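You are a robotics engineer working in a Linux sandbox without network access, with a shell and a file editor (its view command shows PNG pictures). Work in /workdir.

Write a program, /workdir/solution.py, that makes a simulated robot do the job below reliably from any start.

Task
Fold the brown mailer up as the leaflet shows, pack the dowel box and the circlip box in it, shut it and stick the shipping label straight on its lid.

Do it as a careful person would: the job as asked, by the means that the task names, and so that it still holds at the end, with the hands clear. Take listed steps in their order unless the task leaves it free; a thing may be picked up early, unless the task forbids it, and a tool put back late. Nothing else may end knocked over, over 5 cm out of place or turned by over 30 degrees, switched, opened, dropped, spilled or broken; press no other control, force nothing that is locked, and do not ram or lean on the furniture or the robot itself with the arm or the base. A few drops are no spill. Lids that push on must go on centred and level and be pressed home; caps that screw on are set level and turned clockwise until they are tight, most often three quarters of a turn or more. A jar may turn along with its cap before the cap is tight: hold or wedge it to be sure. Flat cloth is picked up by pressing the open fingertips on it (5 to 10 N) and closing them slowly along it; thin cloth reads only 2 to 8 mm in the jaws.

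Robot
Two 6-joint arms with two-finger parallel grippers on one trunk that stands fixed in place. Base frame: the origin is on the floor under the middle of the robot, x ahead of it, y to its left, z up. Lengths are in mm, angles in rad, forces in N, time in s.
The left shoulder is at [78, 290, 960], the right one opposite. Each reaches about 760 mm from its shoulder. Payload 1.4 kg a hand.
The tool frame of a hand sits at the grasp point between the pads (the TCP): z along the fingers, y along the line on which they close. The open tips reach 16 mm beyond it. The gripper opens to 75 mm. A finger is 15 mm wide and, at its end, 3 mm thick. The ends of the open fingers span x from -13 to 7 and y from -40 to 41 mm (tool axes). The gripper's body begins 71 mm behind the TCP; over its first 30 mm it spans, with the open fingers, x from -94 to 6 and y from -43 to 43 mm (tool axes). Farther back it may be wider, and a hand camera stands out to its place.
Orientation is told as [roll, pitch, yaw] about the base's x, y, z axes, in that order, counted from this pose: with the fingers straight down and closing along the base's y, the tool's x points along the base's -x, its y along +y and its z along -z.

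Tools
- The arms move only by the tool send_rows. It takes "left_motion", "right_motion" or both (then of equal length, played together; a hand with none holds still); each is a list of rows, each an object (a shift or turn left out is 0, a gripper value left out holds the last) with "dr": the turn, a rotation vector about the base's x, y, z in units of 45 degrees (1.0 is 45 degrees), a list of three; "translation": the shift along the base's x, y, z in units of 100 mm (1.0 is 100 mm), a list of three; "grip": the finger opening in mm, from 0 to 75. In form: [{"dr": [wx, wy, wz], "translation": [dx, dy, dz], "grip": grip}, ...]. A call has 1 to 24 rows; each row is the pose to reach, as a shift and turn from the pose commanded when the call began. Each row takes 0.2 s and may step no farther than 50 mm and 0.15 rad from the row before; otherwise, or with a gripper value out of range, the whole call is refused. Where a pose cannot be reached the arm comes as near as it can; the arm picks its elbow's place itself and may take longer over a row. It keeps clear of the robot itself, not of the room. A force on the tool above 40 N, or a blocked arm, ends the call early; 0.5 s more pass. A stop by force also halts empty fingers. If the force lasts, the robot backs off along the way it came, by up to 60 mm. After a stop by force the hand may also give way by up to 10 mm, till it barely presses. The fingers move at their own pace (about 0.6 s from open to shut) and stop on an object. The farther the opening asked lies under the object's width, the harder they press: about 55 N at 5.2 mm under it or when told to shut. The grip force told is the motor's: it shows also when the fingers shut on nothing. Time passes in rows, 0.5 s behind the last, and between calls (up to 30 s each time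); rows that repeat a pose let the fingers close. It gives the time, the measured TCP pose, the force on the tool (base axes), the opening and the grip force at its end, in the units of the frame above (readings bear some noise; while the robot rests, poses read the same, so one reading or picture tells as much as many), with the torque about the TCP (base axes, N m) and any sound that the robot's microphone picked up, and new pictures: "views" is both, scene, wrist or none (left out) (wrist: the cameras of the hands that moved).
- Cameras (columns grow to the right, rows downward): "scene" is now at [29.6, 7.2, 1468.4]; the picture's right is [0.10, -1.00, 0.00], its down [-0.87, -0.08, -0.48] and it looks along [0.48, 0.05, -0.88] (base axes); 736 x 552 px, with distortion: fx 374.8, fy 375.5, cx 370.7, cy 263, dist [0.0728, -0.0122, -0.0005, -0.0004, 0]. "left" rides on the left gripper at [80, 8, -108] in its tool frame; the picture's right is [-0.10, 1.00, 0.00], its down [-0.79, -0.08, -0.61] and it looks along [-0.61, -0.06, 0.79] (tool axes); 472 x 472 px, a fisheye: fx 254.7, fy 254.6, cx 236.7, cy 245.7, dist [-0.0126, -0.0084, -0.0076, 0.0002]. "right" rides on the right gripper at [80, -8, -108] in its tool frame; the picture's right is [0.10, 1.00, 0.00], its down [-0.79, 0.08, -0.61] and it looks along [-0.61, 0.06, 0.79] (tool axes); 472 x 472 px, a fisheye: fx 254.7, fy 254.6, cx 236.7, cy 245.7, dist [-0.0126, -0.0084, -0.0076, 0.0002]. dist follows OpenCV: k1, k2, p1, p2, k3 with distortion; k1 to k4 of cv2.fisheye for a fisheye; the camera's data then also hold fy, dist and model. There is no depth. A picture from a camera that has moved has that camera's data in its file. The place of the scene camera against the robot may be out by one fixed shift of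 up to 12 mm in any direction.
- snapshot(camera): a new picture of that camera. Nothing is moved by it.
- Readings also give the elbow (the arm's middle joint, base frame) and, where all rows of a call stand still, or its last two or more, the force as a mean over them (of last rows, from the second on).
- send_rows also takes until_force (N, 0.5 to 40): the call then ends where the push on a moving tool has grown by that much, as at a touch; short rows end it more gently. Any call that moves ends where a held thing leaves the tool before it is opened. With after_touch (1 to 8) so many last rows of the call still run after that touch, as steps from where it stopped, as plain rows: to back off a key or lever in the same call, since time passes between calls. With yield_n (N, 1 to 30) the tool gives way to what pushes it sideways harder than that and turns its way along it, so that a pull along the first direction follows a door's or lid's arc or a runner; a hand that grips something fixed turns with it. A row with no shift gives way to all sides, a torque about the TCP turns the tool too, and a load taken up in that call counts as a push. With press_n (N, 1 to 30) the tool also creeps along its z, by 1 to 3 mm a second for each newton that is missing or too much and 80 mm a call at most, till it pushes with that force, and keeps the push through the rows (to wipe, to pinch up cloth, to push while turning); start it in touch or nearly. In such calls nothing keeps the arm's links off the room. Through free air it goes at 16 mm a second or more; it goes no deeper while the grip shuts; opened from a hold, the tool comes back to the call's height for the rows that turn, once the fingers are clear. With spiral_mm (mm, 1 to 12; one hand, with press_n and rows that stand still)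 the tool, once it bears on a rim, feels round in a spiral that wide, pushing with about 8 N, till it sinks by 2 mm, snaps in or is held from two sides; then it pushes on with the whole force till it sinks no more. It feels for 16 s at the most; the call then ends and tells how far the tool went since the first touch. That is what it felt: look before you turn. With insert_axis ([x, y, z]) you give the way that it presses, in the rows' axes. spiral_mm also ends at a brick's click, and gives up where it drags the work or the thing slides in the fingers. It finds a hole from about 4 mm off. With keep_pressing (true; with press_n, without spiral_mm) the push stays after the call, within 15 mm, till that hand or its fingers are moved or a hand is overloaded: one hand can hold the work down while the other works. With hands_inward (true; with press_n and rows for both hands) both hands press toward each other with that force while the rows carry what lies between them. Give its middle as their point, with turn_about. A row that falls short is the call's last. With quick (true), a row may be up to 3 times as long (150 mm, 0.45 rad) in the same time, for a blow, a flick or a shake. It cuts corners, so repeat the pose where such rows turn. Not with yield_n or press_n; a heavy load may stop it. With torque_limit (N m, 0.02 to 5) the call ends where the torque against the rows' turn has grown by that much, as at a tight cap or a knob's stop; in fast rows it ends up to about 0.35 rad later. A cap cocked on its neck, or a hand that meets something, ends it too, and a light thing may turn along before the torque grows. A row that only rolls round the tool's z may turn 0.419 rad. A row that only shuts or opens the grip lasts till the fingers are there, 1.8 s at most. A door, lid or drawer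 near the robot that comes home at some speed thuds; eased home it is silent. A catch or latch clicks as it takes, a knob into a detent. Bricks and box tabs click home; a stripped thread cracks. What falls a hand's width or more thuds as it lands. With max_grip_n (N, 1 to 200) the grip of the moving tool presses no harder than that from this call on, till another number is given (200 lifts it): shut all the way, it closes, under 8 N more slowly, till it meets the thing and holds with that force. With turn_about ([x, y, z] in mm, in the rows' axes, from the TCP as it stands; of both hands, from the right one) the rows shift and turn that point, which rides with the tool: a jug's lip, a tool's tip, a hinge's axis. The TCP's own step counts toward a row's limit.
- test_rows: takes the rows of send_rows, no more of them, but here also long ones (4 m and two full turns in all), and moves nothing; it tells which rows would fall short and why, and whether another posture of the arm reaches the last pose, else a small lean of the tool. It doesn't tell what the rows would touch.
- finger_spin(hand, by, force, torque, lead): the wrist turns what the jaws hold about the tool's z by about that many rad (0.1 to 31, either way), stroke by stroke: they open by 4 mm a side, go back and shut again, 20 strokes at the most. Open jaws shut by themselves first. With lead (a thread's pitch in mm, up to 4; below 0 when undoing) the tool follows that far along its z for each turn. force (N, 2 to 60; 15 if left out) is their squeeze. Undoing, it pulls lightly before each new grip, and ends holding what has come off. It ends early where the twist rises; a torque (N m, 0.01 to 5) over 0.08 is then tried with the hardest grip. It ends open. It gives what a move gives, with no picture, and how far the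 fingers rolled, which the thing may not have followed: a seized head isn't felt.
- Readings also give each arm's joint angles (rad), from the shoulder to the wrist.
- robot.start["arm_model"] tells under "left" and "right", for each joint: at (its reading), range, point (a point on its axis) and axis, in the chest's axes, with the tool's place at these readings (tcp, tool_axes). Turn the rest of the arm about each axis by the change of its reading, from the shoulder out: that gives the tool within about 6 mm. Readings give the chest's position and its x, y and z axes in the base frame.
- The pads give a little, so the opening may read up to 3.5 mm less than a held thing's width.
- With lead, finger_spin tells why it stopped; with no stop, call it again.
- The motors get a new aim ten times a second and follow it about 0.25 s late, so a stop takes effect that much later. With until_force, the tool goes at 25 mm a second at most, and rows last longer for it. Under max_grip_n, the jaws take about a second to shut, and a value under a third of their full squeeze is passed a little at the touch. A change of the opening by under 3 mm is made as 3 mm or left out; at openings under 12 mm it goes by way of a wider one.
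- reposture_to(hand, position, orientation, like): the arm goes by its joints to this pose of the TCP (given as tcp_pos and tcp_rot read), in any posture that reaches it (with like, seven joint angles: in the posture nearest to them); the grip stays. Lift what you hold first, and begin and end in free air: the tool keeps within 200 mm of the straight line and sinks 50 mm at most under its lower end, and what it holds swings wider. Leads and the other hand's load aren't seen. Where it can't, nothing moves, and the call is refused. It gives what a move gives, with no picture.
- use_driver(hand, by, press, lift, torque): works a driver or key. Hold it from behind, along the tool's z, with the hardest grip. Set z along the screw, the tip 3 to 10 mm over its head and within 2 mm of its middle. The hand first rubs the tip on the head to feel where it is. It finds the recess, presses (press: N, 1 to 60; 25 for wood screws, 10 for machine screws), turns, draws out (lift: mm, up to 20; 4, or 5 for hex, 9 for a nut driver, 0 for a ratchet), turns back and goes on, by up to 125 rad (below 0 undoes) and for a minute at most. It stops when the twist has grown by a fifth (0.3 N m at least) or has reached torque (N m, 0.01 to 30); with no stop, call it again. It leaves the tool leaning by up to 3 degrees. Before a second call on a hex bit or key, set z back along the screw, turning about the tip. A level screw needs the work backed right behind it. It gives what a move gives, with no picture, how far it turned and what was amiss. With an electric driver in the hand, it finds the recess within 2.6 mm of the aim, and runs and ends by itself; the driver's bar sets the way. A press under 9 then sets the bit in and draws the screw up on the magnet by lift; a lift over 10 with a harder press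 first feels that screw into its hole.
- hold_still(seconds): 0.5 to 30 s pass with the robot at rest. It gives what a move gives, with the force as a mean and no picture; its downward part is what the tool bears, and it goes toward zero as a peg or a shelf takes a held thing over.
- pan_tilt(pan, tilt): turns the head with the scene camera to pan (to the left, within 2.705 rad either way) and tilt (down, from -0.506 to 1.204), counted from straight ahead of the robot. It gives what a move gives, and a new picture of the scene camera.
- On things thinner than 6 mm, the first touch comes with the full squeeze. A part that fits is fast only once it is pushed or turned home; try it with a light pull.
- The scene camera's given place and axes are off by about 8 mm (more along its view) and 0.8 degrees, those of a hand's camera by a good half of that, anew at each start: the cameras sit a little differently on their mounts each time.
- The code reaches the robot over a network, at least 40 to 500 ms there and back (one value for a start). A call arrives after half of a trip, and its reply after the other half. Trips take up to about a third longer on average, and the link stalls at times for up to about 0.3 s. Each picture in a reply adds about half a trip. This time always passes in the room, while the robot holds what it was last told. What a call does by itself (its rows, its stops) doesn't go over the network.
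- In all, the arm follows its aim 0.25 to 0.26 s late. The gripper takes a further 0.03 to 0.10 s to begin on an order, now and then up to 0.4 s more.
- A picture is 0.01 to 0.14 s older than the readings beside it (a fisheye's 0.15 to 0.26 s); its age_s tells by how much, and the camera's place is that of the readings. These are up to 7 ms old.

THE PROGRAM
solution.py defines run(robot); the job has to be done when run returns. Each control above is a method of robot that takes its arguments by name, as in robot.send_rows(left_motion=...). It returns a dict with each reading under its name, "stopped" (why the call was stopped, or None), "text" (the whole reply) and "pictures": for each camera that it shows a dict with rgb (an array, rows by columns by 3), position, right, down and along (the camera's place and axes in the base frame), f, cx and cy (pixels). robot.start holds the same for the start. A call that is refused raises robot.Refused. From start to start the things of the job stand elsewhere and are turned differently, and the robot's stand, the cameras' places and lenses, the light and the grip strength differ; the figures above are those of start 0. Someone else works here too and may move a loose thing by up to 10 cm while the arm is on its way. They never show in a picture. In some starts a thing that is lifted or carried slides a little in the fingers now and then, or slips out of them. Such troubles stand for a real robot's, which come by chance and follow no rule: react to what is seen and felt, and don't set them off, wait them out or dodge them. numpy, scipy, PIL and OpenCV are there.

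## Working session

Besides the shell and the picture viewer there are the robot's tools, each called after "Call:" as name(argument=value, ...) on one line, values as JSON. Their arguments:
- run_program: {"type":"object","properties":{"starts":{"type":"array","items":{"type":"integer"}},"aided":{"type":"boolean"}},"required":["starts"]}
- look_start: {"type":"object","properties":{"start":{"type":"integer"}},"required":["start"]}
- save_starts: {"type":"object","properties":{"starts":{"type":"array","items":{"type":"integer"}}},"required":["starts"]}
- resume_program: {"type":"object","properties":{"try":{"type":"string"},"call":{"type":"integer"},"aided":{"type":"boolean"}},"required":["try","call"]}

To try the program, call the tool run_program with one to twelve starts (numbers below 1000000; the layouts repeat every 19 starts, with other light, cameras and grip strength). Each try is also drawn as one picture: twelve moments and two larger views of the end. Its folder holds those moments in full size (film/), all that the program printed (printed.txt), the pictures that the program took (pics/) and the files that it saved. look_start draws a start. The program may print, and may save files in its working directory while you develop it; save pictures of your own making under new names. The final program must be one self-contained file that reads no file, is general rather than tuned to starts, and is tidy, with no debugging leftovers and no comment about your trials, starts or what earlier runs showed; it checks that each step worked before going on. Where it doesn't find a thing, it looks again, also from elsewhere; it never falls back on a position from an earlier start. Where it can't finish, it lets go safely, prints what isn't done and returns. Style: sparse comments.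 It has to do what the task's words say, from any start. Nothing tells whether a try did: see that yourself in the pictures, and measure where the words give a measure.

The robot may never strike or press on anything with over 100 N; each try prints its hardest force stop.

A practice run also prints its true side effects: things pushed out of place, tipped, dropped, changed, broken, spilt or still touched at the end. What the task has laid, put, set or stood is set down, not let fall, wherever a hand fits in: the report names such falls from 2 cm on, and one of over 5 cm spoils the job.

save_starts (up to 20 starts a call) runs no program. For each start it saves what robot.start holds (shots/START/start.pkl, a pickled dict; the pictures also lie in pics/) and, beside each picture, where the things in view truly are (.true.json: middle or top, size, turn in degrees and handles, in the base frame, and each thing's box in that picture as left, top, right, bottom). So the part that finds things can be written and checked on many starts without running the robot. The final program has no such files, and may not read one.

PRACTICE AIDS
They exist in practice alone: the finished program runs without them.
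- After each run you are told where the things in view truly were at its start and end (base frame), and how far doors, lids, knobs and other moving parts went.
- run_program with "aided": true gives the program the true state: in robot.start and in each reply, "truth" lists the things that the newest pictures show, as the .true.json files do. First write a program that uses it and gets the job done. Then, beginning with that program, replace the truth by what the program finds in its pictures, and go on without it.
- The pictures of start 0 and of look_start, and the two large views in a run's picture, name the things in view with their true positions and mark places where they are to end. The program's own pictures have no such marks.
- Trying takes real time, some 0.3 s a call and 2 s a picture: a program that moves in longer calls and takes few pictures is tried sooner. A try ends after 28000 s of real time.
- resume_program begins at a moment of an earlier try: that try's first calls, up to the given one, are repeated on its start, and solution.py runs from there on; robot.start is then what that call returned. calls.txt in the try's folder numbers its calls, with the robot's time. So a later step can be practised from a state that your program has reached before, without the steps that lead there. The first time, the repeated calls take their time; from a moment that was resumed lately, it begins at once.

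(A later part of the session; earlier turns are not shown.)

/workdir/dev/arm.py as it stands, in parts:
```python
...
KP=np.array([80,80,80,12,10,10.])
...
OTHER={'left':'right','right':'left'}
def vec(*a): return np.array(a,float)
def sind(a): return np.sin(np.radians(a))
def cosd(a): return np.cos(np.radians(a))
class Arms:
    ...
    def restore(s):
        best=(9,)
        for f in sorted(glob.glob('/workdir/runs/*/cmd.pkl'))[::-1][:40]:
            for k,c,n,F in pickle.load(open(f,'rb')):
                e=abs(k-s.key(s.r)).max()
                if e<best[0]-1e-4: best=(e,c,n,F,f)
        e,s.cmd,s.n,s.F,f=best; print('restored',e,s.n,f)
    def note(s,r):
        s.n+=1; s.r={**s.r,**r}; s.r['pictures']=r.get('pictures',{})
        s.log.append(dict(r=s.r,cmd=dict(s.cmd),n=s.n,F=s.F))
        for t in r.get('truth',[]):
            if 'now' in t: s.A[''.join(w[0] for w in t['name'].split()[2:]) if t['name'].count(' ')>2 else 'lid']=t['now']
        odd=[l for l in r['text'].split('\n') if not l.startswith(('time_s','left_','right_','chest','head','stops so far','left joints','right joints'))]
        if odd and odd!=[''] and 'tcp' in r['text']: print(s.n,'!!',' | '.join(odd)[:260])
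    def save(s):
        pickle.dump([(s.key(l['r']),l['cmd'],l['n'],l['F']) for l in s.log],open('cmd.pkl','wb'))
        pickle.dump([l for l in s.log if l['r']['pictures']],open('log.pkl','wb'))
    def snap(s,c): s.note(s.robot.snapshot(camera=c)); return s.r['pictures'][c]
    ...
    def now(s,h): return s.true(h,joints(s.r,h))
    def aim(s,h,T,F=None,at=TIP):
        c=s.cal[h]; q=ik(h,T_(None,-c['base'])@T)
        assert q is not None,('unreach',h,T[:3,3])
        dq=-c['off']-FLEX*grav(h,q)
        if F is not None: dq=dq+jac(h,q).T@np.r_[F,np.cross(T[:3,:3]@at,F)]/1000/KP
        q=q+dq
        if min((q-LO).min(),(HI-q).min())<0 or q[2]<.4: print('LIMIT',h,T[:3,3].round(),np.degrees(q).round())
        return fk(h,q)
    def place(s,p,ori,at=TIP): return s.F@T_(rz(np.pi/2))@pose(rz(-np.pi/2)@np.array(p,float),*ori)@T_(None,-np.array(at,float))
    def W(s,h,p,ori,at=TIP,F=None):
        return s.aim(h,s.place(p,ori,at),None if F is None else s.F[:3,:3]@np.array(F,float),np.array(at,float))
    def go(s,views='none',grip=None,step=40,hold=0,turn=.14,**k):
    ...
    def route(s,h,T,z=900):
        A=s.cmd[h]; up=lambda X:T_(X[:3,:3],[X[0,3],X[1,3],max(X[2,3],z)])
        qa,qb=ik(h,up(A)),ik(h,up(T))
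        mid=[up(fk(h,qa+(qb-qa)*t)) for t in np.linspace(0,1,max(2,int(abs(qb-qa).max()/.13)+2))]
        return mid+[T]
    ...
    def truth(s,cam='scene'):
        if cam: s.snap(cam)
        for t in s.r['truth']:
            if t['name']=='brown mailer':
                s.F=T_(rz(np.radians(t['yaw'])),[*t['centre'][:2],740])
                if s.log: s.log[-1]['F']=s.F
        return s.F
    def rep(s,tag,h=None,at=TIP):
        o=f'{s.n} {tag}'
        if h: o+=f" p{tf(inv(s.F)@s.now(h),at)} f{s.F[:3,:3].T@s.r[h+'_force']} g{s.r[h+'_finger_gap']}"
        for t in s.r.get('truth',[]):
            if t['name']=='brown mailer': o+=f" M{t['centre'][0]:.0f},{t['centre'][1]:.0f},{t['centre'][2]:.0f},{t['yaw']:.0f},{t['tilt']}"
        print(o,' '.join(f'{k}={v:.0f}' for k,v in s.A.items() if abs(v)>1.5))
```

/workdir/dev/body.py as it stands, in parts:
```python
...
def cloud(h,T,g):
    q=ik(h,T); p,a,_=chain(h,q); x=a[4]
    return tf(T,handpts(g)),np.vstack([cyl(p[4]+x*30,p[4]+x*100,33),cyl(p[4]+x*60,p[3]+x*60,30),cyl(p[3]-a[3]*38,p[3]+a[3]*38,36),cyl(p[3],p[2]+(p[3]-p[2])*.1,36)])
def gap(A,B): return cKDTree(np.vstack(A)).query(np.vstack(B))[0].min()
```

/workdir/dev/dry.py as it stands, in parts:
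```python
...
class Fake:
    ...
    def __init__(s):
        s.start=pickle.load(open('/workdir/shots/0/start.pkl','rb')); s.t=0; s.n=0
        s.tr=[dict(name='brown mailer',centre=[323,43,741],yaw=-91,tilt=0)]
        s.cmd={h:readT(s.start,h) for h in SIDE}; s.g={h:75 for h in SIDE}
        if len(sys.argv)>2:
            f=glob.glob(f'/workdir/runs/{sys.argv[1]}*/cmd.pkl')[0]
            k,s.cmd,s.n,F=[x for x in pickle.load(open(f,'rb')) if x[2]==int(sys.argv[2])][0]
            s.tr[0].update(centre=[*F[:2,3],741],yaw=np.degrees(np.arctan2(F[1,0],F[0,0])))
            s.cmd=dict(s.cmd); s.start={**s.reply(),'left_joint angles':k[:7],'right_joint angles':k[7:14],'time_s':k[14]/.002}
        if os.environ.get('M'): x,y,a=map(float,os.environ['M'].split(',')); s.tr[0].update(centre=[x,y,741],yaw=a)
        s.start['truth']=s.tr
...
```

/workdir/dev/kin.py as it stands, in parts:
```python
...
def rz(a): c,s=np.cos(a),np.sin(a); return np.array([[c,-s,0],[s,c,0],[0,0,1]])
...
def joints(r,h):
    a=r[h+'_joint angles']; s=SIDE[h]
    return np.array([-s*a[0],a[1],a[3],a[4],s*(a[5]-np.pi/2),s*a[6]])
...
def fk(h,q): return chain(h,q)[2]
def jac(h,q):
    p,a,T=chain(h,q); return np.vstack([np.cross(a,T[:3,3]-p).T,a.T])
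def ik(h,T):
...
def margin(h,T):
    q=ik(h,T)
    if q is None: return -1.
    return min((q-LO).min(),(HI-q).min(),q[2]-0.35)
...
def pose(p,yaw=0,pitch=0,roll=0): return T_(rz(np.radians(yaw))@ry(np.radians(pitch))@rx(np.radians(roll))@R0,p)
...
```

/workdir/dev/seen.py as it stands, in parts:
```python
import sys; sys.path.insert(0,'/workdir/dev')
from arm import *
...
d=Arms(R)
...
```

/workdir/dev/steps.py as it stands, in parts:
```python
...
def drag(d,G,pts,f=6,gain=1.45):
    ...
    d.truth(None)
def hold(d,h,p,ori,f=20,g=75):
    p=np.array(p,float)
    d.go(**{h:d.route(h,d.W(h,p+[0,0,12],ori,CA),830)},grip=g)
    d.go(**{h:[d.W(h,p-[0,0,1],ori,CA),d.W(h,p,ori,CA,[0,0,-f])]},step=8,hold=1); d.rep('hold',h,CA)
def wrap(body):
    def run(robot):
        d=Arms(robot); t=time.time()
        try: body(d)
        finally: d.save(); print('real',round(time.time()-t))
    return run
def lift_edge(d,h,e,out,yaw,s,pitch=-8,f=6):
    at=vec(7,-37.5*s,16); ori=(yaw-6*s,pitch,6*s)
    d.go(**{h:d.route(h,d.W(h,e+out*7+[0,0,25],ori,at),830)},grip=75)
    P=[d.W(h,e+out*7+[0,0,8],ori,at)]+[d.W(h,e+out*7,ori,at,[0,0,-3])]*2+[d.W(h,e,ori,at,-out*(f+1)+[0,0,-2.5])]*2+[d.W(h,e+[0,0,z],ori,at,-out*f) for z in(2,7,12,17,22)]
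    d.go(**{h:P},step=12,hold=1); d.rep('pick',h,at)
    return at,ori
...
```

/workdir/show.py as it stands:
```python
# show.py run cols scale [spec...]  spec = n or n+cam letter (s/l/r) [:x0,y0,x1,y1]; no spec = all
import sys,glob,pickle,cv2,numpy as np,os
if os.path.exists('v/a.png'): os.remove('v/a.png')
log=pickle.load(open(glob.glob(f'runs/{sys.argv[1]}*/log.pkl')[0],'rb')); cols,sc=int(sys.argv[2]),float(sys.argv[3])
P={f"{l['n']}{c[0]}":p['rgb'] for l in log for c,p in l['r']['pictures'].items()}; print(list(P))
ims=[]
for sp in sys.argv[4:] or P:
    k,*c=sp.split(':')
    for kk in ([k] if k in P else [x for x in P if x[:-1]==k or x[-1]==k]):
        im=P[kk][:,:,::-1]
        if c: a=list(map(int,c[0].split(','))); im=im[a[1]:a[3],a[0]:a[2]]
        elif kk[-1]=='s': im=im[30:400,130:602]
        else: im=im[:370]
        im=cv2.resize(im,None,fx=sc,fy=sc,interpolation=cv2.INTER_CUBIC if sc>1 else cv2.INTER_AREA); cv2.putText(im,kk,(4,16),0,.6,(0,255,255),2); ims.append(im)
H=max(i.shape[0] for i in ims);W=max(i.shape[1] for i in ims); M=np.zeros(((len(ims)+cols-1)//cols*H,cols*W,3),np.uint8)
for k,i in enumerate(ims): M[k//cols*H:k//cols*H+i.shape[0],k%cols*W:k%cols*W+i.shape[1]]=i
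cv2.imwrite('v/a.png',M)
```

Call:
resume_program(try="018_start0", call=4, aided=true)

```text
start 0: the program ran to its end; ended at 33 s after 9 calls; force stops 0; side effects: mb mailer is still touched; mb mailer back is still touched; picture: runs/023_start0/film.png
truly, at the start (base frame, mm): brown mailer middle [323.0, 43.0, 741.0], turned -91.0 degrees; dowel box middle [564.0, -256.0, 748.0], turned -102.0 degrees; brown mailer inside top [327.0, 42.0, 743.0], turned -91.0 degrees; circlip box middle [464.0, -216.0, 749.0], turned -3.0 degrees; shipping label middle [511.0, 326.0, 815.0], turned -60.0 degrees; brown mailer left outer wall middle [325.0, 162.0, 741.0], turned to -0.0 degrees (shut 90.0, open 0.0); brown mailer left wall top middle [326.0, 195.0, 741.0], turned to 0.0 degrees (shut 90.0, open 0.0); brown mailer left front ear middle [242.0, 153.0, 741.0], turned to -0.0 degrees (shut 90.0, open 0.0); brown mailer left inner wall middle [326.0, 229.0, 741.0], turned to 0.0 degrees (shut 90.0, open 0.0); brown mailer left back ear middle [408.0, 150.0, 741.0], turned to 0.0 degrees (shut 90.0, open 0.0); brown mailer front wall middle [239.0, 44.0, 741.0], turned to 0.0 degrees (shut 90.0, open 0.0); brown mailer back wall middle [408.0, 41.0, 741.0], turned to -0.0 degrees (shut 90.0, open 0.0); brown mailer left lid wing middle [493.0, 139.0, 741.0], turned to 0.0 degrees (shut 90.0, open 0.0); brown mailer lid middle [491.0, 40.0, 741.0], turned to -0.0 degrees (shut 90.0, open 0.0); brown mailer right front ear middle [238.0, -65.0, 741.0], turned to -0.0 degrees (shut 90.0, open 0.0); brown mailer right outer wall middle [321.0, -76.0, 741.0], turned to -0.0 degrees (shut 90.0, open 0.0)
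truly, at the end (base frame, mm): brown mailer middle [357.0, 78.0, 741.0], turned -114.0 degrees; dowel box middle [564.0, -256.0, 748.0], turned -102.0 degrees; brown mailer inside top [361.0, 76.0, 743.0], turned -114.0 degrees; circlip box middle [464.0, -216.0, 749.0], turned -3.0 degrees; shipping label middle [511.0, 326.0, 815.0], turned -60.0 degrees; brown mailer right back ear middle [389.0, -55.0, 742.0], turned to 0.1 degrees (shut 90.0, open 0.0); brown mailer left outer wall middle [406.0, 186.0, 742.0], turned to 0.0 degrees (shut 90.0, open 0.0); brown mailer back wall middle [434.0, 43.0, 741.0], turned to -0.0 degrees (shut 90.0, open 0.0); brown mailer front wall middle [280.0, 112.0, 741.0], turned to 0.0 degrees (shut 90.0, open 0.0); brown mailer right outer wall middle [308.0, -31.0, 742.0], turned to 0.0 degrees (shut 90.0, open 0.0); brown mailer left front ear middle [326.0, 211.0, 742.0], turned to 0.0 degrees (shut 90.0, open 0.0); brown mailer right lid wing middle [470.0, -82.0, 742.0], turned to 0.1 degrees (shut 90.0, open 0.0); brown mailer right wall top middle [295.0, -62.0, 742.0], turned to 0.3 degrees (shut 90.0, open 0.0); brown mailer left wall top middle [420.0, 217.0, 742.0], turned to 0.4 degrees (shut 90.0, open 0.0); brown mailer lid middle [510.0, 9.0, 742.0], turned to 0.0 degrees (shut 90.0, open 0.0); brown mailer left back ear middle [478.0, 143.0, 742.0], turned to 0.1 degrees (shut 90.0, open 0.0)
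truly, parts that move: brown mailer left outer wall turns from 90 (shut) to 0 (open) degrees: -0 at the start, -0 to -0 on the way, 0 at the end; brown mailer left wall top turns from 90 (shut) to 0 (open) degrees: 0 at the start, 0 to 0.4 on the way, 0.4 at the end; brown mailer left front ear turns from 90 (shut) to 0 (open) degrees: -0 at the start, -0 to -0 on the way, 0 at the end; brown mailer left inner wall turns from 90 (shut) to 0 (open) degrees: 0 at the start, 0 to 0 on the way, -0 at the end; brown mailer left back ear turns from 90 (shut) to 0 (open) degrees: 0 at the start, 0 to 0.1 on the way, 0.1 at the end; brown mailer front wall turns from 90 (shut) to 0 (open) degrees: 0 at the start, 0 to 0 on the way, 0 at the end; brown mailer back wall turns from 90 (shut) to 0 (open) degrees: -0 at the start, -0 to -0 on the way, -0 at the end; brown mailer left lid wing turns from 90 (shut) to 0 (open) degrees: 0 at the start, 0 to 0.1 on the way, 0.1 at the end
restored 0.0 4 /workdir/runs/018_start0/cmd.pkl
7 hold p[75.9 65.7 -0.8] f[ 2.5  1.4 20.4] g74.9 M356,78,741,-114,0 
9 pick p[-37.  -66.   32.2] f[-0.   0.3  1.3] g74.9 M357,78,741,-114,0 
10 up p[-47.2 -29.7  50.1] f[ 0.8 -1.8  0.8] g74.9 M357,78,741,-114,0 
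11 over p[-48.1 -20.4   5. ] f[ 0.3 -1.2  1. ] g74.9 M357,78,741,-114,0 
12 flat p[-51.9 -24.4  -0.3] f[-0.3  0.9 14.2] g0.0 M357,78,741,-114,0 
real 26
```

```bash
cd /workdir; cat > solution.py <<'E'
import sys; sys.path.insert(0,'/workdir/dev')
from steps import *
@wrap
def run(d):
    d.truth(None)
    h='left'; e=vec(-45,-114.5,0); out=vec(0,-1,0); at=vec(7,-37.5,16); ori=(-96,-8,6); f=6
    d.go(left=[d.W(h,e+out*7+[0,0,8],ori,at)]+[d.W(h,e+out*7,ori,at,[0,0,-3])]*2,step=12,hold=1,views='wrist'); d.rep('land',h,at)
    d.go(left=[d.W(h,e,ori,at,-out*(f+1)+[0,0,-2.5])]*2,step=12,hold=1,views='wrist'); d.rep('push',h,at)
    d.go(left=[d.W(h,e+[0,0,z],ori,at,-out*f) for z in(2,)],step=12,hold=1,views='wrist'); d.rep('z2',h,at)
    d.go(left=[d.W(h,e+[0,0,z],ori,at,-out*f) for z in(7,)],step=12,hold=1,views='wrist'); d.rep('z7',h,at)
    d.go(left=[d.W(h,e+[0,0,z],ori,at,-out*f) for z in(12,17)],step=12,hold=1,views='wrist'); d.rep('z17',h,at)
E
cat dev/seen.py
```

```text
import sys; sys.path.insert(0,'/workdir/dev')
from arm import *
from flat import fitflat
class R: start=pickle.load(open('/workdir/shots/0/start.pkl','rb'))
d=Arms(R)
log=pickle.load(open(glob.glob(f'/workdir/runs/{sys.argv[1]}*/log.pkl')[0],'rb')); h=sys.argv[2]; at=np.array(eval(sys.argv[3]))
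for l in log:
    r=l['r']
    if h not in r['pictures']: continue
    pic={k:(np.array(v,float) if isinstance(v,list) else v) for k,v in r['pictures'][h].items()}
    M=d.cal[h]['C']; F=l['F']
    T=d.true(h,joints(r,h))
    C,_,n,res=fitflat(pic,inv(F)@T@M)
    H=C@inv(M); N=inv(F)@T
    print(l['n'],n,round(res,2),'seen',tf(H,at),'read',tf(N,at),'cmd',tf(inv(F)@d.true(h,ik(h,l['cmd'][h])),at),'rot',np.degrees(logR(H[:3,:3]@N[:3,:3].T)),'q',np.degrees(joints(r,h)).round(),np.degrees(ik(h,l['cmd'][h])-joints(r,h)))
```

Call:
resume_program(try="023_start0", call=8, aided=true)

```text
start 0: the program ran to its end; ended at 30 s after 5 calls; force stops 0; side effects: mb mailer is still touched; mb mailer back is still touched; picture: runs/024_start0/film.png
truly, at the start (base frame, mm): brown mailer middle [323.0, 43.0, 741.0], turned -91.0 degrees; dowel box middle [564.0, -256.0, 748.0], turned -102.0 degrees; brown mailer inside top [327.0, 42.0, 743.0], turned -91.0 degrees; circlip box middle [464.0, -216.0, 749.0], turned -3.0 degrees; shipping label middle [511.0, 326.0, 815.0], turned -60.0 degrees; brown mailer left outer wall middle [325.0, 162.0, 741.0], turned to -0.0 degrees (shut 90.0, open 0.0); brown mailer left wall top middle [326.0, 195.0, 741.0], turned to 0.0 degrees (shut 90.0, open 0.0); brown mailer left front ear middle [242.0, 153.0, 741.0], turned to -0.0 degrees (shut 90.0, open 0.0); brown mailer left inner wall middle [326.0, 229.0, 741.0], turned to 0.0 degrees (shut 90.0, open 0.0); brown mailer left back ear middle [408.0, 150.0, 741.0], turned to 0.0 degrees (shut 90.0, open 0.0); brown mailer front wall middle [239.0, 44.0, 741.0], turned to 0.0 degrees (shut 90.0, open 0.0); brown mailer back wall middle [408.0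, 41.0, 741.0], turned to -0.0 degrees (shut 90.0, open 0.0); brown mailer left lid wing middle [493.0, 139.0, 741.0], turned to 0.0 degrees (shut 90.0, open 0.0); brown mailer lid middle [491.0, 40.0, 741.0], turned to -0.0 degrees (shut 90.0, open 0.0); brown mailer right front ear middle [238.0, -65.0, 741.0], turned to -0.0 degrees (shut 90.0, open 0.0); brown mailer right outer wall middle [321.0, -76.0, 741.0], turned to -0.0 degrees (shut 90.0, open 0.0)
truly, at the end (base frame, mm): brown mailer middle [357.0, 78.0, 742.0], turned -114.0 degrees; dowel box middle [564.0, -256.0, 748.0], turned -102.0 degrees; brown mailer inside top [361.0, 76.0, 743.0], turned -114.0 degrees; circlip box middle [464.0, -216.0, 749.0], turned -3.0 degrees; shipping label middle [511.0, 326.0, 815.0], turned -60.0 degrees; brown mailer right back ear middle [389.0, -55.0, 742.0], turned to 0.1 degrees (shut 90.0, open 0.0); brown mailer front wall middle [280.0, 112.0, 742.0], turned to -0.0 degrees (shut 90.0, open 0.0); brown mailer back wall middle [434.0, 43.0, 741.0], turned to -0.0 degrees (shut 90.0, open 0.0); brown mailer right outer wall middle [308.0, -31.0, 742.0], turned to 0.0 degrees (shut 90.0, open 0.0); brown mailer right lid wing middle [470.0, -82.0, 742.0], turned to 0.1 degrees (shut 90.0, open 0.0); brown mailer left front ear middle [326.0, 211.0, 742.0], turned to 0.0 degrees (shut 90.0, open 0.0); brown mailer right wall top middle [295.0, -62.0, 742.0], turned to 0.3 degrees (shut 90.0, open 0.0); brown mailer left outer wall middle [406.0, 186.0, 742.0], turned to -0.0 degrees (shut 90.0, open 0.0); brown mailer lid middle [510.0, 9.0, 741.0], turned to 0.0 degrees (shut 90.0, open 0.0); brown mailer right inner wall middle [281.0, -92.0, 742.0],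 turned to -0.0 degrees (shut 90.0, open 0.0); brown mailer left wall top middle [420.0, 217.0, 742.0], turned to 0.4 degrees (shut 90.0, open 0.0)
truly, parts that move: brown mailer left outer wall turns from 90 (shut) to 0 (open) degrees: -0 at the start, -0 to -0 on the way, -0 at the end; brown mailer left wall top turns from 90 (shut) to 0 (open) degrees: 0 at the start, 0 to 0.4 on the way, 0.4 at the end; brown mailer left front ear turns from 90 (shut) to 0 (open) degrees: -0 at the start, -0 to -0 on the way, 0 at the end; brown mailer left inner wall turns from 90 (shut) to 0 (open) degrees: 0 at the start, 0 to 0 on the way, -0 at the end; brown mailer left back ear turns from 90 (shut) to 0 (open) degrees: 0 at the start, 0 to 0.1 on the way, 0.1 at the end; brown mailer front wall turns from 90 (shut) to 0 (open) degrees: 0 at the start, 0 to 3.8 on the way, -0 at the end; brown mailer back wall turns from 90 (shut) to 0 (open) degrees: -0 at the start, -0 to -0 on the way, -0 at the end; brown mailer left lid wing turns from 90 (shut) to 0 (open) degrees: 0 at the start, 0 to 0.1 on the way, 0.1 at the end
restored 0.0 8 /workdir/runs/023_start0/cmd.pkl
9 land p[ -43.3 -122.2    0.8] f[ 0.1 -1.4  3.4] g74.9 M356,78,741,-114,0 
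10 push p[ -43.1 -110.8    1.7] f[-0.9 -6.4  1.2] g74.9 M356,78,741,-114,0 
11 z2 p[ -43.9 -110.6    2.1] f[-0.8 -4.5 -1.9] g74.9 M357,78,741,-114,0 
12 z7 p[ -43.6 -110.1    6.1] f[-0.9 -4.6 -1.4] g74.9 M357,78,742,-114,0 fw=4
13 z17 p[-37.2 -68.1  27.3] f[-1.6 -0.2 -0.1] g74.9 M357,78,742,-114,0 
real 15
```

```bash
cd /workdir; python3 dev/seen.py 024 left "(7,-37.5,16)"; python3 show.py 024 4 2.4 9l:100,160,240,280 10l:100,160,240,280 11l:100,160,240,280 12l:100,160,240,280
```

```text
9 62 0.24 seen [ -44.5 -123.1    0.5] read [ -43.3 -122.2    0.8] cmd [ -44.5 -124.9   -2.7] rot [-0.3 -0.  -0.5] q [-36.  20. 138.  17.  -9. -77.] [ 0.2  0.6  0.4 -0.6 -0.2 -0.5]
10 68 0.29 seen [ -44.  -114.3    0.9] read [ -43.1 -110.8    1.7] cmd [-38.5 -54.6  11.8] rot [-0.6  0.  -0.3] q [-36.  21. 137.  17.  -9. -78.] [ 0.4 -0.2 -2.  -8.4  1.2 -2. ]
11 70 0.4 seen [ -43.6 -114.3    3.3] read [ -43.9 -110.6    2.1] cmd [-39.8 -60.8  13.9] rot [-0.5  0.7  0.3] q [-36.  21. 137.  17.  -9. -78.] [ 0.3 -0.9 -1.9 -6.7  1.2 -1.6]
12 69 0.36 seen [ -36.9 -104.4   28.5] read [ -43.6 -110.1    6.1] cmd [-39.9 -61.1  18.9] rot [-1.   9.6 -3.2] q [-36.  20. 136.  18.  -9. -78.] [ 0.3 -1.1 -1.9 -6.3  1.2 -1.6]
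13 127 0.26 seen [-36.  -70.8  26.9] read [-37.2 -68.1  27.3] cmd [-40.1 -61.9  28.8] rot [-0.3 -0.2  0.3] q [-36.  17. 134.  15.  -8. -79.] [ 0.3 -0.1 -0.  -1.   0.5 -0.9]
['9l', '10l', '11l', '12l', '13l']
```

View /workdir/v/a.png

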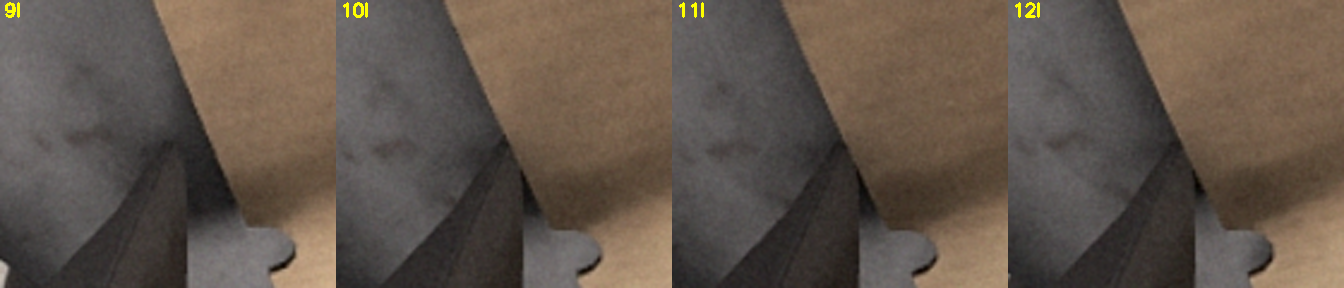

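```bash
cd /workdir; cat > solution.py <<'E'
import sys; sys.path.insert(0,'/workdir/dev')
from steps import *
@wrap
def run(d):
    d.truth(None)
    h='left'; e=vec(-45,-114.5,0); out=vec(0,-1,0); at=vec(7,-37.5,16)
    for ori,f,dn in(((-96,-8,6),6,2.5),((-96,-8,6),6,6),((-96,0,3),6,5),((-96,0,3),3.5,5),((-92,-5,12),6,5),((-100,5,15),6,5)):
        d.go(left=[d.W(h,e+out*7+[0,0,12],ori,at)]+[d.W(h,e+out*7,ori,at,[0,0,-3])]*2+[d.W(h,e,ori,at,-out*(f+dn*.4)+[0,0,-dn])]*2,step=12,hold=1)
        o=f'{ori} {f} {dn}: '
        def st():
            p=tf(inv(d.F)@d.now(h),at); return p,f'({p[1]:.1f},{p[2]:.1f} a{d.A["fw"]:.1f} f{d.r[h+"_force"][2]:.1f}) '
        o+=st()[1]
        for z in(2,5,8,11,14,18,23):
            d.go(left=[d.W(h,e+[0,0,z],ori,at,-out*f)],step=12); p,s=st(); o+=s
            if p[1]>-95: break
        print(o)
        if p[1]<-95: d.go(left=[d.W(h,e+out*7+[0,0,25],ori,at),d.W(h,e+[0,10,45],ori,at),d.W(h,e+[0,10,3],ori,at,[0,0,-6])],step=20,hold=1)
        d.go(left=[d.W(h,e+[0,20,40],ori,at),d.W(h,e+out*7+[0,0,25],ori,at)]); print('rest',d.A['fw'])
E
```

```text
(no output)
```

Call:
resume_program(try="023_start0", call=8, aided=true)

```text
start 0: the program ran to its end; ended at 80 s after 40 calls; force stops 0; side effects: mb mailer is still touched; mb mailer back is still touched; picture: runs/025_start0/film.png
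truly, at the start (base frame, mm): brown mailer middle [323.0, 43.0, 741.0], turned -91.0 degrees; dowel box middle [564.0, -256.0, 748.0], turned -102.0 degrees; brown mailer inside top [327.0, 42.0, 743.0], turned -91.0 degrees; circlip box middle [464.0, -216.0, 749.0], turned -3.0 degrees; shipping label middle [511.0, 326.0, 815.0], turned -60.0 degrees; brown mailer left outer wall middle [325.0, 162.0, 741.0], turned to -0.0 degrees (shut 90.0, open 0.0); brown mailer left wall top middle [326.0, 195.0, 741.0], turned to 0.0 degrees (shut 90.0, open 0.0); brown mailer left front ear middle [242.0, 153.0, 741.0], turned to -0.0 degrees (shut 90.0, open 0.0); brown mailer left inner wall middle [326.0, 229.0, 741.0], turned to 0.0 degrees (shut 90.0, open 0.0); brown mailer left back ear middle [408.0, 150.0, 741.0], turned to 0.0 degrees (shut 90.0, open 0.0); brown mailer front wall middle [239.0, 44.0, 741.0], turned to 0.0 degrees (shut 90.0, open 0.0); brown mailer back wall middle [408.0, 41.0, 741.0], turned to -0.0 degrees (shut 90.0, open 0.0); brown mailer left lid wing middle [493.0, 139.0, 741.0], turned to 0.0 degrees (shut 90.0, open 0.0); brown mailer lid middle [491.0, 40.0, 741.0], turned to -0.0 degrees (shut 90.0, open 0.0); brown mailer right front ear middle [238.0, -65.0, 741.0], turned to -0.0 degrees (shut 90.0, open 0.0); brown mailer right outer wall middle [321.0, -76.0, 741.0], turned to -0.0 degrees (shut 90.0, open 0.0)
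truly, at the end (base frame, mm): brown mailer middle [360.0, 78.0, 741.0], turned -115.0 degrees; dowel box middle [564.0, -256.0, 748.0], turned -102.0 degrees; brown mailer inside top [364.0, 76.0, 743.0], turned -115.0 degrees; circlip box middle [464.0, -216.0, 749.0], turned -3.0 degrees; shipping label middle [511.0, 326.0, 815.0], turned -60.0 degrees; brown mailer right back ear middle [389.0, -56.0, 742.0], turned to 0.1 degrees (shut 90.0, open 0.0); brown mailer front wall middle [284.0, 114.0, 742.0], turned to -0.0 degrees (shut 90.0, open 0.0); brown mailer back wall middle [437.0, 42.0, 741.0], turned to -0.0 degrees (shut 90.0, open 0.0); brown mailer right outer wall middle [309.0, -30.0, 742.0], turned to 0.0 degrees (shut 90.0, open 0.0); brown mailer left front ear middle [332.0, 212.0, 742.0], turned to 0.0 degrees (shut 90.0, open 0.0); brown mailer right lid wing middle [469.0, -84.0, 742.0], turned to 0.1 degrees (shut 90.0, open 0.0); brown mailer right wall top middle [295.0, -60.0, 742.0], turned to 0.2 degrees (shut 90.0, open 0.0); brown mailer lid middle [512.0, 6.0, 741.0], turned to 0.0 degrees (shut 90.0, open 0.0); brown mailer right inner wall middle [280.0, -90.0, 742.0], turned to -0.0 degrees (shut 90.0, open 0.0); brown mailer left outer wall middle [411.0, 185.0, 742.0], turned to 0.0 degrees (shut 90.0, open 0.0); brown mailer right front ear middle [239.0, 15.0, 742.0], turned to 0.1 degrees (shut 90.0, open 0.0)
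truly, parts that move: brown mailer left outer wall turns from 90 (shut) to 0 (open) degrees: -0 at the start, -0 to -0 on the way, 0 at the end; brown mailer left wall top turns from 90 (shut) to 0 (open) degrees: 0 at the start, 0 to 0.4 on the way, 0.4 at the end; brown mailer left front ear turns from 90 (shut) to 0 (open) degrees: -0 at the start, -0 to -0 on the way, 0 at the end; brown mailer left inner wall turns from 90 (shut) to 0 (open) degrees: 0 at the start, 0 to 0 on the way, 0 at the end; brown mailer left back ear turns from 90 (shut) to 0 (open) degrees: 0 at the start, 0 to 0 on the way, 0 at the end; brown mailer front wall turns from 90 (shut) to 0 (open) degrees: 0 at the start, 0 to 7.8 on the way, -0 at the end; brown mailer back wall turns from 90 (shut) to 0 (open) degrees: -0 at the start, -0 to -0 on the way, -0 at the end; brown mailer left lid wing turns from 90 (shut) to 0 (open) degrees: 0 at the start, 0 to 0 on the way, 0 at the end
restored 0.0 8 /workdir/runs/023_start0/cmd.pkl
(-96, -8, 6) 6 2.5: (-110.5,1.2 a0.1 f0.6) (-109.8,2.1 a0.7 f0.2) (-109.3,3.5 a1.8 f-1.4) (-109.6,6.5 a4.8 f-2.4) (-108.9,9.4 a7.0 f-3.1) (-89.2,14.6 a-0.0 f-0.6) 
rest -0.0
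(-96, -8, 6) 6 6: (-108.1,1.3 a-0.0 f0.5) (-108.4,2.2 a0.7 f-1.0) (-108.5,4.2 a2.6 f-1.9) (-108.6,6.6 a5.1 f-1.2) (-108.6,9.8 a7.8 f-2.1) (-96.0,14.0 a-0.0 f-1.8) (-64.1,26.9 a-0.0 f0.7) 
rest -0.0
(-96, 0, 3) 6 5: (-107.8,0.9 a-0.0 f2.7) (-107.9,1.6 a0.2 f-1.1) (-108.2,3.4 a2.2 f-0.9) (-107.5,6.4 a4.7 f-1.6) (-107.6,8.3 a6.5 f-1.8) (-95.4,12.1 a0.0 f-1.4) (-66.2,24.9 a0.0 f-0.9) 
rest 0.0
(-96, 0, 3) 3.5 5: (-109.0,0.7 a0.0 f4.2) (-108.3,1.6 a0.4 f-0.8) (-108.1,3.2 a1.8 f-1.3) (-107.5,6.3 a4.0 f-1.8) (-96.0,11.6 a0.9 f0.1) (-88.0,15.7 a0.9 f-0.2) 
rest 0.9
(-92, -5, 12) 6 5: (-107.5,1.6 a-0.0 f2.6) (-106.8,3.1 a0.8 f-1.3) (-106.9,4.6 a2.5 f-0.3) (-106.6,7.5 a5.1 f-2.1) (-106.3,9.6 a7.2 f-2.6) (-73.0,24.1 a-0.0 f-0.5) 
rest -0.0
(-100, 5, 15) 6 5: (-62.4,14.3 a-0.0 f0.0) (-67.6,15.8 a-0.0 f-0.7) 
rest -0.0
real 71
```

```bash
cd /workdir; cat > solution.py <<'E'
import sys; sys.path.insert(0,'/workdir/dev')
from steps import *
@wrap
def run(d):
    d.truth(None)
    d.go(right=d.W('right',(70,65,15),(85,-35,0),CA),step=10)
    hold(d,'right',(-10,65,3),(85,-35,0))
    h='left'; e=vec(-45,-114.5,0); out=vec(0,-1,0); at=vec(7,-37.5,16)
    for ori,f,dn in(((-96,-8,6),9,3),((-96,-8,6),12,3)):
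        d.go(left=[d.W(h,e+out*7+[0,0,12],ori,at)]+[d.W(h,e+out*7,ori,at,[0,0,-3])]*2+[d.W(h,e,ori,at,-out*(f+dn*.4)+[0,0,-dn])]*2,step=16,hold=1)
        o=f'{ori} {f} {dn}: '
        def st():
            p=tf(inv(d.F)@d.now(h),at); F=d.F[:3,:3].T@d.r[h+"_force"]; return p,f'({p[1]:.1f},{p[2]:.1f} a{d.A["fw"]:.1f} f{F[1]:.1f},{F[2]:.1f}) '
        o+=st()[1]
        for z in(2,5,8,11,14,18,23,28,33):
            d.go(left=[d.W(h,e+[0,60.5-np.sqrt(60.5**2-z*z),z],ori,at,-out*f)],step=12); p,s=st(); o+=s
            if p[1]>-85: break
        print(o)
        if p[1]<-85: break
        d.go(left=[d.W(h,e+[0,20,40],ori,at),d.W(h,e+out*7+[0,0,25],ori,at)]); print('rest',d.A['fw'])
E
```

```text
(no output)
```

Call:
resume_program(try="023_start0", call=8, aided=true)

```text
start 0: the program ran to its end; ended at 56 s after 23 calls; force stops 0; side effects: mb mailer is still touched; mb mailer back is still touched; picture: runs/026_start0/film.png
truly, at the start (base frame, mm): brown mailer middle [323.0, 43.0, 741.0], turned -91.0 degrees; dowel box middle [564.0, -256.0, 748.0], turned -102.0 degrees; brown mailer inside top [327.0, 42.0, 743.0], turned -91.0 degrees; circlip box middle [464.0, -216.0, 749.0], turned -3.0 degrees; shipping label middle [511.0, 326.0, 815.0], turned -60.0 degrees; brown mailer left outer wall middle [325.0, 162.0, 741.0], turned to -0.0 degrees (shut 90.0, open 0.0); brown mailer left wall top middle [326.0, 195.0, 741.0], turned to 0.0 degrees (shut 90.0, open 0.0); brown mailer left front ear middle [242.0, 153.0, 741.0], turned to -0.0 degrees (shut 90.0, open 0.0); brown mailer left inner wall middle [326.0, 229.0, 741.0], turned to 0.0 degrees (shut 90.0, open 0.0); brown mailer left back ear middle [408.0,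 150.0, 741.0], turned to 0.0 degrees (shut 90.0, open 0.0); brown mailer front wall middle [239.0, 44.0, 741.0], turned to 0.0 degrees (shut 90.0, open 0.0); brown mailer back wall middle [408.0, 41.0, 741.0], turned to -0.0 degrees (shut 90.0, open 0.0); brown mailer left lid wing middle [493.0, 139.0, 741.0], turned to 0.0 degrees (shut 90.0, open 0.0); brown mailer lid middle [491.0, 40.0, 741.0], turned to -0.0 degrees (shut 90.0, open 0.0); brown mailer right front ear middle [238.0, -65.0, 741.0], turned to -0.0 degrees (shut 90.0, open 0.0); brown mailer right outer wall middle [321.0, -76.0, 741.0], turned to -0.0 degrees (shut 90.0, open 0.0)
truly, at the end (base frame, mm): brown mailer middle [363.0, 73.0, 741.0], turned -117.0 degrees; brown mailer inside top [366.0, 71.0, 743.0], turned -117.0 degrees; circlip box middle [464.0, -216.0, 749.0], turned -3.0 degrees; shipping label middle [511.0, 326.0, 815.0], turned -60.0 degrees; brown mailer back wall middle [438.0, 35.0, 741.0], turned to -0.0 degrees (shut 90.0, open 0.0); brown mailer front wall middle [288.0, 110.0, 747.0], turned to 10.0 degrees (shut 90.0, open 0.0); brown mailer lid middle [512.0, -2.0, 742.0], turned to 0.1 degrees (shut 90.0, open 0.0); brown mailer left back ear middle [486.0, 133.0, 742.0], turned to 0.3 degrees (shut 90.0, open 0.0); brown mailer left front ear middle [337.0, 207.0, 747.0], turned to 0.0 degrees (shut 90.0, open 0.0); brown mailer left outer wall middle [416.0, 179.0, 742.0], turned to 0.1 degrees (shut 90.0, open 0.0); brown mailer right back ear middle [388.0, -62.0, 742.0], turned to 0.1 degrees (shut 90.0, open 0.0); brown mailer left lid wing middle [557.0, 87.0, 742.0], turned to 0.3 degrees (shut 90.0, open 0.0); brown mailer left wall top middle [431.0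, 210.0, 742.0], turned to 0.2 degrees (shut 90.0, open 0.0); brown mailer right outer wall middle [309.0, -33.0, 742.0], turned to 0.7 degrees (shut 90.0, open 0.0); brown mailer right lid wing middle [468.0, -91.0, 742.0], turned to 0.2 degrees (shut 90.0, open 0.0); brown mailer right front ear middle [240.0, 13.0, 747.0], turned to 0.0 degrees (shut 90.0, open 0.0)
truly, parts that move: brown mailer left outer wall turns from 90 (shut) to 0 (open) degrees: -0 at the start, -0 to 0.2 on the way, 0.1 at the end; brown mailer left wall top turns from 90 (shut) to 0 (open) degrees: 0 at the start, 0 to 0.4 on the way, 0.2 at the end; brown mailer left front ear turns from 90 (shut) to 0 (open) degrees: -0 at the start, -0 to -0 on the way, 0 at the end; brown mailer left inner wall turns from 90 (shut) to 0 (open) degrees: 0 at the start, 0 to 0 on the way, 0 at the end; brown mailer left back ear turns from 90 (shut) to 0 (open) degrees: 0 at the start, 0 to 0.3 on the way, 0.3 at the end; brown mailer front wall turns from 90 (shut) to 0 (open) degrees: 0 at the start, 0 to 27.7 on the way, 10 at the end; brown mailer back wall turns from 90 (shut) to 0 (open) degrees: -0 at the start, -0 to 1.1 on the way, -0 at the end; brown mailer left lid wing turns from 90 (shut) to 0 (open) degrees: 0 at the start, 0 to 0.3 on the way, 0.3 at the end
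restored 0.0 8 /workdir/runs/023_start0/cmd.pkl
11 hold p[-3.4 63.5 -1.6] f[ 2.9 -0.3 21.2] g74.9 M352,75,741,-114,0 
(-96, -8, 6) 9 3: (-112.1,1.7 a-0.0 f-9.6,1.5) (-111.6,2.7 a0.8 f-7.8,-0.5) (-111.6,4.0 a1.8 f-8.1,0.5) (-111.6,6.4 a4.4 f-7.5,-1.4) (-111.1,9.4 a6.9 f-7.9,-1.2) (-110.6,11.9 a9.2 f-7.1,-1.7) (-109.9,15.4 a12.3 f-7.8,-2.8) (-108.4,20.4 a14.4 f-8.0,-2.7) (-67.6,37.0 a0.0 f-5.1,-1.1) 
rest 0.0
(-96, -8, 6) 12 3: (-101.2,2.0 a0.0 f-10.1,0.1) (-101.7,3.1 a1.2 f-8.3,0.4) (-101.3,5.8 a3.9 f-9.1,-1.2) (-101.1,9.0 a6.7 f-7.9,-2.1) (-100.1,11.7 a9.0 f-7.9,-2.8) (-99.9,14.4 a11.8 f-9.1,-3.2) (-99.0,17.9 a15.0 f-6.8,-3.7) (-97.7,22.9 a20.0 f-9.5,-1.1) (-94.6,30.0 a27.7 f-10.3,0.2) (-86.5,37.4 a15.6 f-4.6,-2.6) 
real 40
```

```bash
cd /workdir
python3 - <<'E'
s=open('/workdir/dev/steps.py').read()
s=s[:s.index('def lift_edge')]
a=s.index('def hold('); b=s.index('def wrap')
s=s[:a]+'''def press(d,h,p,ori,f,at=CA):
    p=np.array(p,float)
    d.go(**{h:[d.W(h,p,ori,at),d.W(h,p,ori,at,[0,0,-f*.55])]},step=10,hold=1)
    J=jac(h,joints(d.r,h))[2]/1000
    if type(d.robot).__name__!='Fake': p=p+[0,0,(d.r[h+'_force'][2]-f*.55)*(J*J/KP).sum()*1000]
    d.H[h]=(p,ori,at,f); d.go(**{h:held(d,h)},step=10,hold=1); d.rep(f'hold {p[2]:.1f}',h,at)
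def held(d,h,F=(0,0,0)):
    p,ori,at,f=d.H[h]; return d.W(h,p,ori,at,vec(*F)-[0,0,f])
def hold(d,h,p,ori,f=20,g=0,z=830):
    d.go(**{h:d.route(h,d.W(h,vec(*p)+[0,0,12],ori,CA),z)},grip=g); press(d,h,p,ori,f)
def release(d,h,up=30):
    p,ori,at,f=d.H.pop(h); d.go(**{h:[d.W(h,p,ori,at),d.W(h,p+[0,0,up],ori,at)]},step=20)
'''+s[b:]
s+='''def lift_edge(d,h,e,out,yaw,s,path,pitch=-6,roll=10,g=30,ff=.5):
    at=vec(7,-g/2*s,16); ori=(yaw-6*s,pitch,roll*s); o=OTHER[h]
    d.go(**{h:d.route(h,d.W(h,e+out*7+[0,0,25],ori,at),830)},grip=g)
    d.go(**{h:[d.W(h,e+out*7+[0,0,8],ori,at)]+[d.W(h,e+out*7,ori,at,[0,0,-3])]*2},step=12)
    F0=path[0][1]; P=[(e,F0*.5+[0,0,-3]),(e,F0+[0,0,-3]),(e,F0+[0,0,-2])]+path
    d.go(**{h:[d.W(h,p,ori,at,F) for p,F in P],o:[held(d,o,-F*[ff,ff,0]) for p,F in P]},step=25); d.rep('pick',h,at)
    return at,ori
def front(d):
    h='left'; X=-35; E=lambda a:vec(X,-54-60.5*cosd(a),60.5*sind(a)); N=lambda a:vec(0,sind(a),cosd(a)); U=lambda a:vec(0,-cosd(a),sind(a))
    hold(d,'right',(X+15,42,3),(80,-30,12),24)
    at,ori=lift_edge(d,h,E(0),vec(0,-1,0),-90,1,[(E(a),-U(a)*f+N(a)*n) for a,f,n in((2,14,1),(6,14,2),(11,14,3),(16,14,4),(21,14,4),(26,11,3),(32,8,2))])
    P=[d.W(h,E(a)-[0,0,dp],(-96+6*t,-6-24*t,10+4*t),at,[0,f,0]) for a,dp,f,t in((45,5,6,.3),(60,12,4,.6),(75,17,4,.8),(90,17,4,1))]
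    d.go(left=P,right=[held(d,'right')]*4,step=10); d.rep('up',h,at)
    d.go(left=[d.W(h,vec(X,-54,1.5)+U(a)*42-N(a)*2,(-90,-30,14+(a-90)*.1),at,N(a)*4) for a in(110,130,150,170)],step=10); d.rep('over',h,at)
    p=vec(X,-14,6)
    d.go(left=[d.W(h,p,(-90,-30,22),vec(7,-g/2,16),[0,0,-f]) for g,f in((30,10),(15,10),(0,10))],grip=[30,15,0],hold=1)
    d.H[h]=(p,(-90,-30,22),CA,20); d.go(left=held(d,h),step=10,hold=1); d.rep('flat',h,CA)
    release(d,'right')
def back(d):
    h='right'; X=114; out=vec(.346,.938,0); N=lambda a:vec(0,-sind(a),cosd(a)); U=lambda a:vec(0,cosd(a),sind(a)); R=195+(129.5-X)*.369-54
    E=lambda a,r=R:vec(X,54,0)+U(a)*r
    at,ori=lift_edge(d,h,E(0),out,70,1,[(E(a),-U(a)*f+N(a)*n-[f*.35,0,0]) for a,f,n in((1,8,0),(3,8,1),(7,8,1),(12,8,2),(17,8,2),(22,8,2),(27,8,2),(33,7,1))])
    for aa in((40,50,60),(70,80,90)):
        d.go(right=[d.W(h,E(a,R-max(0,a-45)*.55),(64+(a-33)*.45,-6-(a-33)*.45,10-(a-33)*.15),at,[0,-max(2,6-(a-33)*.1),0]) for a in aa],left=[held(d,'left')]*3,step=14); d.rep('up',h,at)
'''
open('/workdir/dev/steps.py','w').write(s)
s=open('/workdir/dev/arm.py').read()
s=s.replace("s.A={}\n","s.A={}; s.H={}\n").replace("for k,c,n,F in pickle","for k,c,n,F,*H in pickle").replace("best=(e,c,n,F,f)","best=(e,c,n,F,f,H)").replace("e,s.cmd,s.n,s.F,f=best;","e,s.cmd,s.n,s.F,f,H=best; s.H=dict(H[0]) if H else {};").replace("n=s.n,F=s.F))","n=s.n,F=s.F,H=dict(s.H)))").replace("l['n'],l['F'])","l['n'],l['F'],l['H'])")
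open('/workdir/dev/arm.py','w').write(s)
s=open('/workdir/dev/dry.py').read()
s=s.replace("k,s.cmd,s.n,F=[","k,s.cmd,s.n,F,*_=[")
open('/workdir/dev/dry.py','w').write(s)
E
cat > solution.py <<'E'
import sys; sys.path.insert(0,'/workdir/dev')
from steps import *
@wrap
def run(d):
    d.go(left=pose([330,200,900],-80,-20),right=pose([380,-150,900],50,-20),grip=0)
    d.truth(None)
    front(d); d.truth(None)
    back(d)
    d.snap('scene')
E
python3 dev/dry.py 018 4
```

```text
restored 0.0 4 /workdir/runs/018_start0/cmd.pkl
DRY call 8: hands gap 84 body height -10 plate 99
DRY call 9: hands gap 64 body height 106 plate 13
DRY call 10: hands gap 66 body height 79 plate 22
DRY call 11: hands gap 0 body height -16 plate 39
DRY call 12: hands gap 29 body height -13 plate 62
DRY call 16: hands gap 36 body height 2 plate 99
real 5
dry ok 22 calls 37 s
```

```bash
cd /workdir; python3 - <<'E'
s=open('/workdir/dev/arm.py').read()
s=s.replace("""        return fk(h,q)
""","""        if F is not None and type(s.robot).__name__=='Fake': return s.aim(h,T)
        return fk(h,q)
""")
open('/workdir/dev/arm.py','w').write(s)
E
python3 dev/dry.py 018 4
```

```text
restored 0.0 4 /workdir/runs/018_start0/cmd.pkl
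DRY call 9: hands gap 56 body height 106 plate 13
DRY call 10: hands gap 71 body height 81 plate 22
DRY call 13: hands gap 1 body height 55 plate 97
DRY call 14: hands gap 0 body height 45 plate 99
DRY call 16: hands gap 19 body height 50 plate 99
DRY call 17: hands gap 2 body height 106 plate 99
real 6
dry ok 22 calls 31 s
```

```bash
cd /workdir; cat > dev/pl.py <<'E'
from arm import *
import body,itertools
class R: start=pickle.load(open('/workdir/shots/0/start.pkl','rb'))
d=Arms(R)
def at_(x,y,a): d.F=T_(rz(np.radians(a)),[x,y,740])
def cl(h,p,ori,at=CA,g=0):
    T=d.place(p,ori,at)
    return (None if ik(h,T) is None else body.cloud(h,T,g)),np.degrees(margin(h,T))
def plate(c): P=np.vstack(c); return np.hypot(np.maximum(P[:,0]-160,0),np.maximum(abs(P[:,2]-885)-8,0)).min()
E
cat > /tmp/a.py <<'E'
import sys; sys.path.insert(0,'/workdir/dev')
from pl import *
at_(375,78,-113); X=-35
Wk=[cl('left',(X,-54,43),(-90,-30,14),vec(7,-15,16),30)[0],cl('left',(X,-25,30),(-90,-35,20),vec(7,-15,16),30)[0],cl('left',(X,-14,6),(-90,-35,22),vec(7,-15,16),30)[0]]
print(plate(cl('left',(X,-122,25),(-96,-6,10),vec(7,-15,16),30)[0]))
for Xh,yaw,pit,rol in itertools.product((-20,0),(60,80,100),(-30,-45),(12,25)):
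    c,m=cl('right',(Xh,45,3),(yaw,pit,rol))
    if c is not None: print(Xh,yaw,pit,rol,round(m),[round(body.gap(c,w)) for w in Wk],round(np.vstack(c)[len(body.FING)*2:,2].min()-740))
E
python3 /tmp/a.py
```

```text
33.34960056764881
-20 60 -30 12 65 [34, 15, 2] 50
-20 60 -30 25 63 [55, 36, 23] 39
-20 60 -45 12 69 [29, 10, 0] 13
-20 60 -45 25 64 [50, 31, 17] 4
-20 80 -30 12 57 [35, 14, 4] 50
-20 80 -30 25 45 [56, 36, 25] 39
-20 80 -45 12 64 [31, 11, 2] 13
-20 80 -45 25 49 [53, 32, 22] 4
-20 100 -30 12 43 [25, 6, 1] 50
-20 100 -30 25 7 [46, 27, 22] 39
-20 100 -45 12 51 [30, 10, 5] 13
-20 100 -45 25 40 [52, 32, 24] 4
0 60 -30 12 70 [42, 23, 7] 50
0 60 -30 25 63 [62, 44, 29] 39
0 60 -45 12 64 [32, 14, 2] 13
0 60 -45 25 63 [54, 35, 22] 4
0 80 -30 12 64 [37, 16, 5] 50
0 80 -30 25 53 [58, 38, 27] 39
0 80 -45 12 63 [33, 14, 2] 13
0 80 -45 25 48 [54, 34, 24] 4
0 100 -30 12 52 [24, 4, 1] 50
0 100 -30 25 26 [46, 26, 20] 39
0 100 -45 12 50 [33, 17, 7] 13
0 100 -45 25 39 [53, 34, 24] 4
```

```bash
cd /workdir; sed -i "s/hold(d,'right',(X+15,42,3),(80,-30,12),24)/hold(d,'right',(X+20,45,3),(65,-28,28),24)/" dev/steps.py
cat > solution.py <<'E'
import sys; sys.path.insert(0,'/workdir/dev')
from steps import *
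@wrap
def run(d):
    d.go(left=pose([330,250,900],-60,-20),right=pose([330,-200,900],60,-20),grip=0)
    d.truth()
    pts={'left':vec(-125,20,3),'right':vec(125,20,3)}
    drag(d,T_(rz(np.radians(-113)),[368,70,740]),pts)
    d.go(left=pose([330,200,900],-80,-20),right=pose([380,-150,900],50,-20),grip=0)
    d.truth(None)
    front(d); d.truth(None)
    back(d)
    d.snap('scene')
E
python3 dev/dry.py
```

```text
DRY call 9: hands gap 98 body height 106 plate 25
real 6Traceback (most recent call last):
  File "/workdir/dev/dry.py", line 48, in <module>
    runpy.run_path('/workdir/solution.py')['run'](f); print('dry ok',f.n,'calls',round(f.t),'s')
    ~~~~~~~~~~~~~~~~~~~~~~~~~~~~~~~~~~~~~~~~~~~~~^^^
  File "/workdir/dev/steps.py", line 28, in run
    try: body(d)
         ~~~~^^^
  File "/workdir/solution.py", line 12, in run
    back(d)
    ~~~~^^^
  File "/workdir/dev/steps.py", line 52, in back
    at,ori=lift_edge(d,h,E(0),out,70,1,[(E(a),-U(a)*f+N(a)*n-[f*.35,0,0]) for a,f,n in((1,8,0),(3,8,1),(7,8,1),(12,8,2),(17,8,2),(22,8,2),(27,8,2),(33,7,1))])
           ~~~~~~~~~^^^^^^^^^^^^^^^^^^^^^^^^^^^^^^^^^^^^^^^^^^^^^^^^^^^^^^^^^^^^^^^^^^^^^^^^^^^^^^^^^^^^^^^^^^^^^^^^^^^^^^^^^^^^^^^^^^^^^^^^^^^^^^^^^^^^^^^^^^
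  File "/workdir/dev/steps.py", line 33, in lift_edge
    d.go(**{h:d.route(h,d.W(h,e+out*7+[0,0,25],ori,at),830)},grip=g)
              ~~~~~~~^^^^^^^^^^^^^^^^^^^^^^^^^^^^^^^^^^^^^^
  File "/workdir/dev/arm.py", line 80, in route
    mid=[up(fk(h,qa+(qb-qa)*t)) for t in np.linspace(0,1,max(2,int(abs(qb-qa).max()/.13)+2))]
                                                                       ~~^~~
TypeError: unsupported operand type(s) for -: 'NoneType' and 'float'
```

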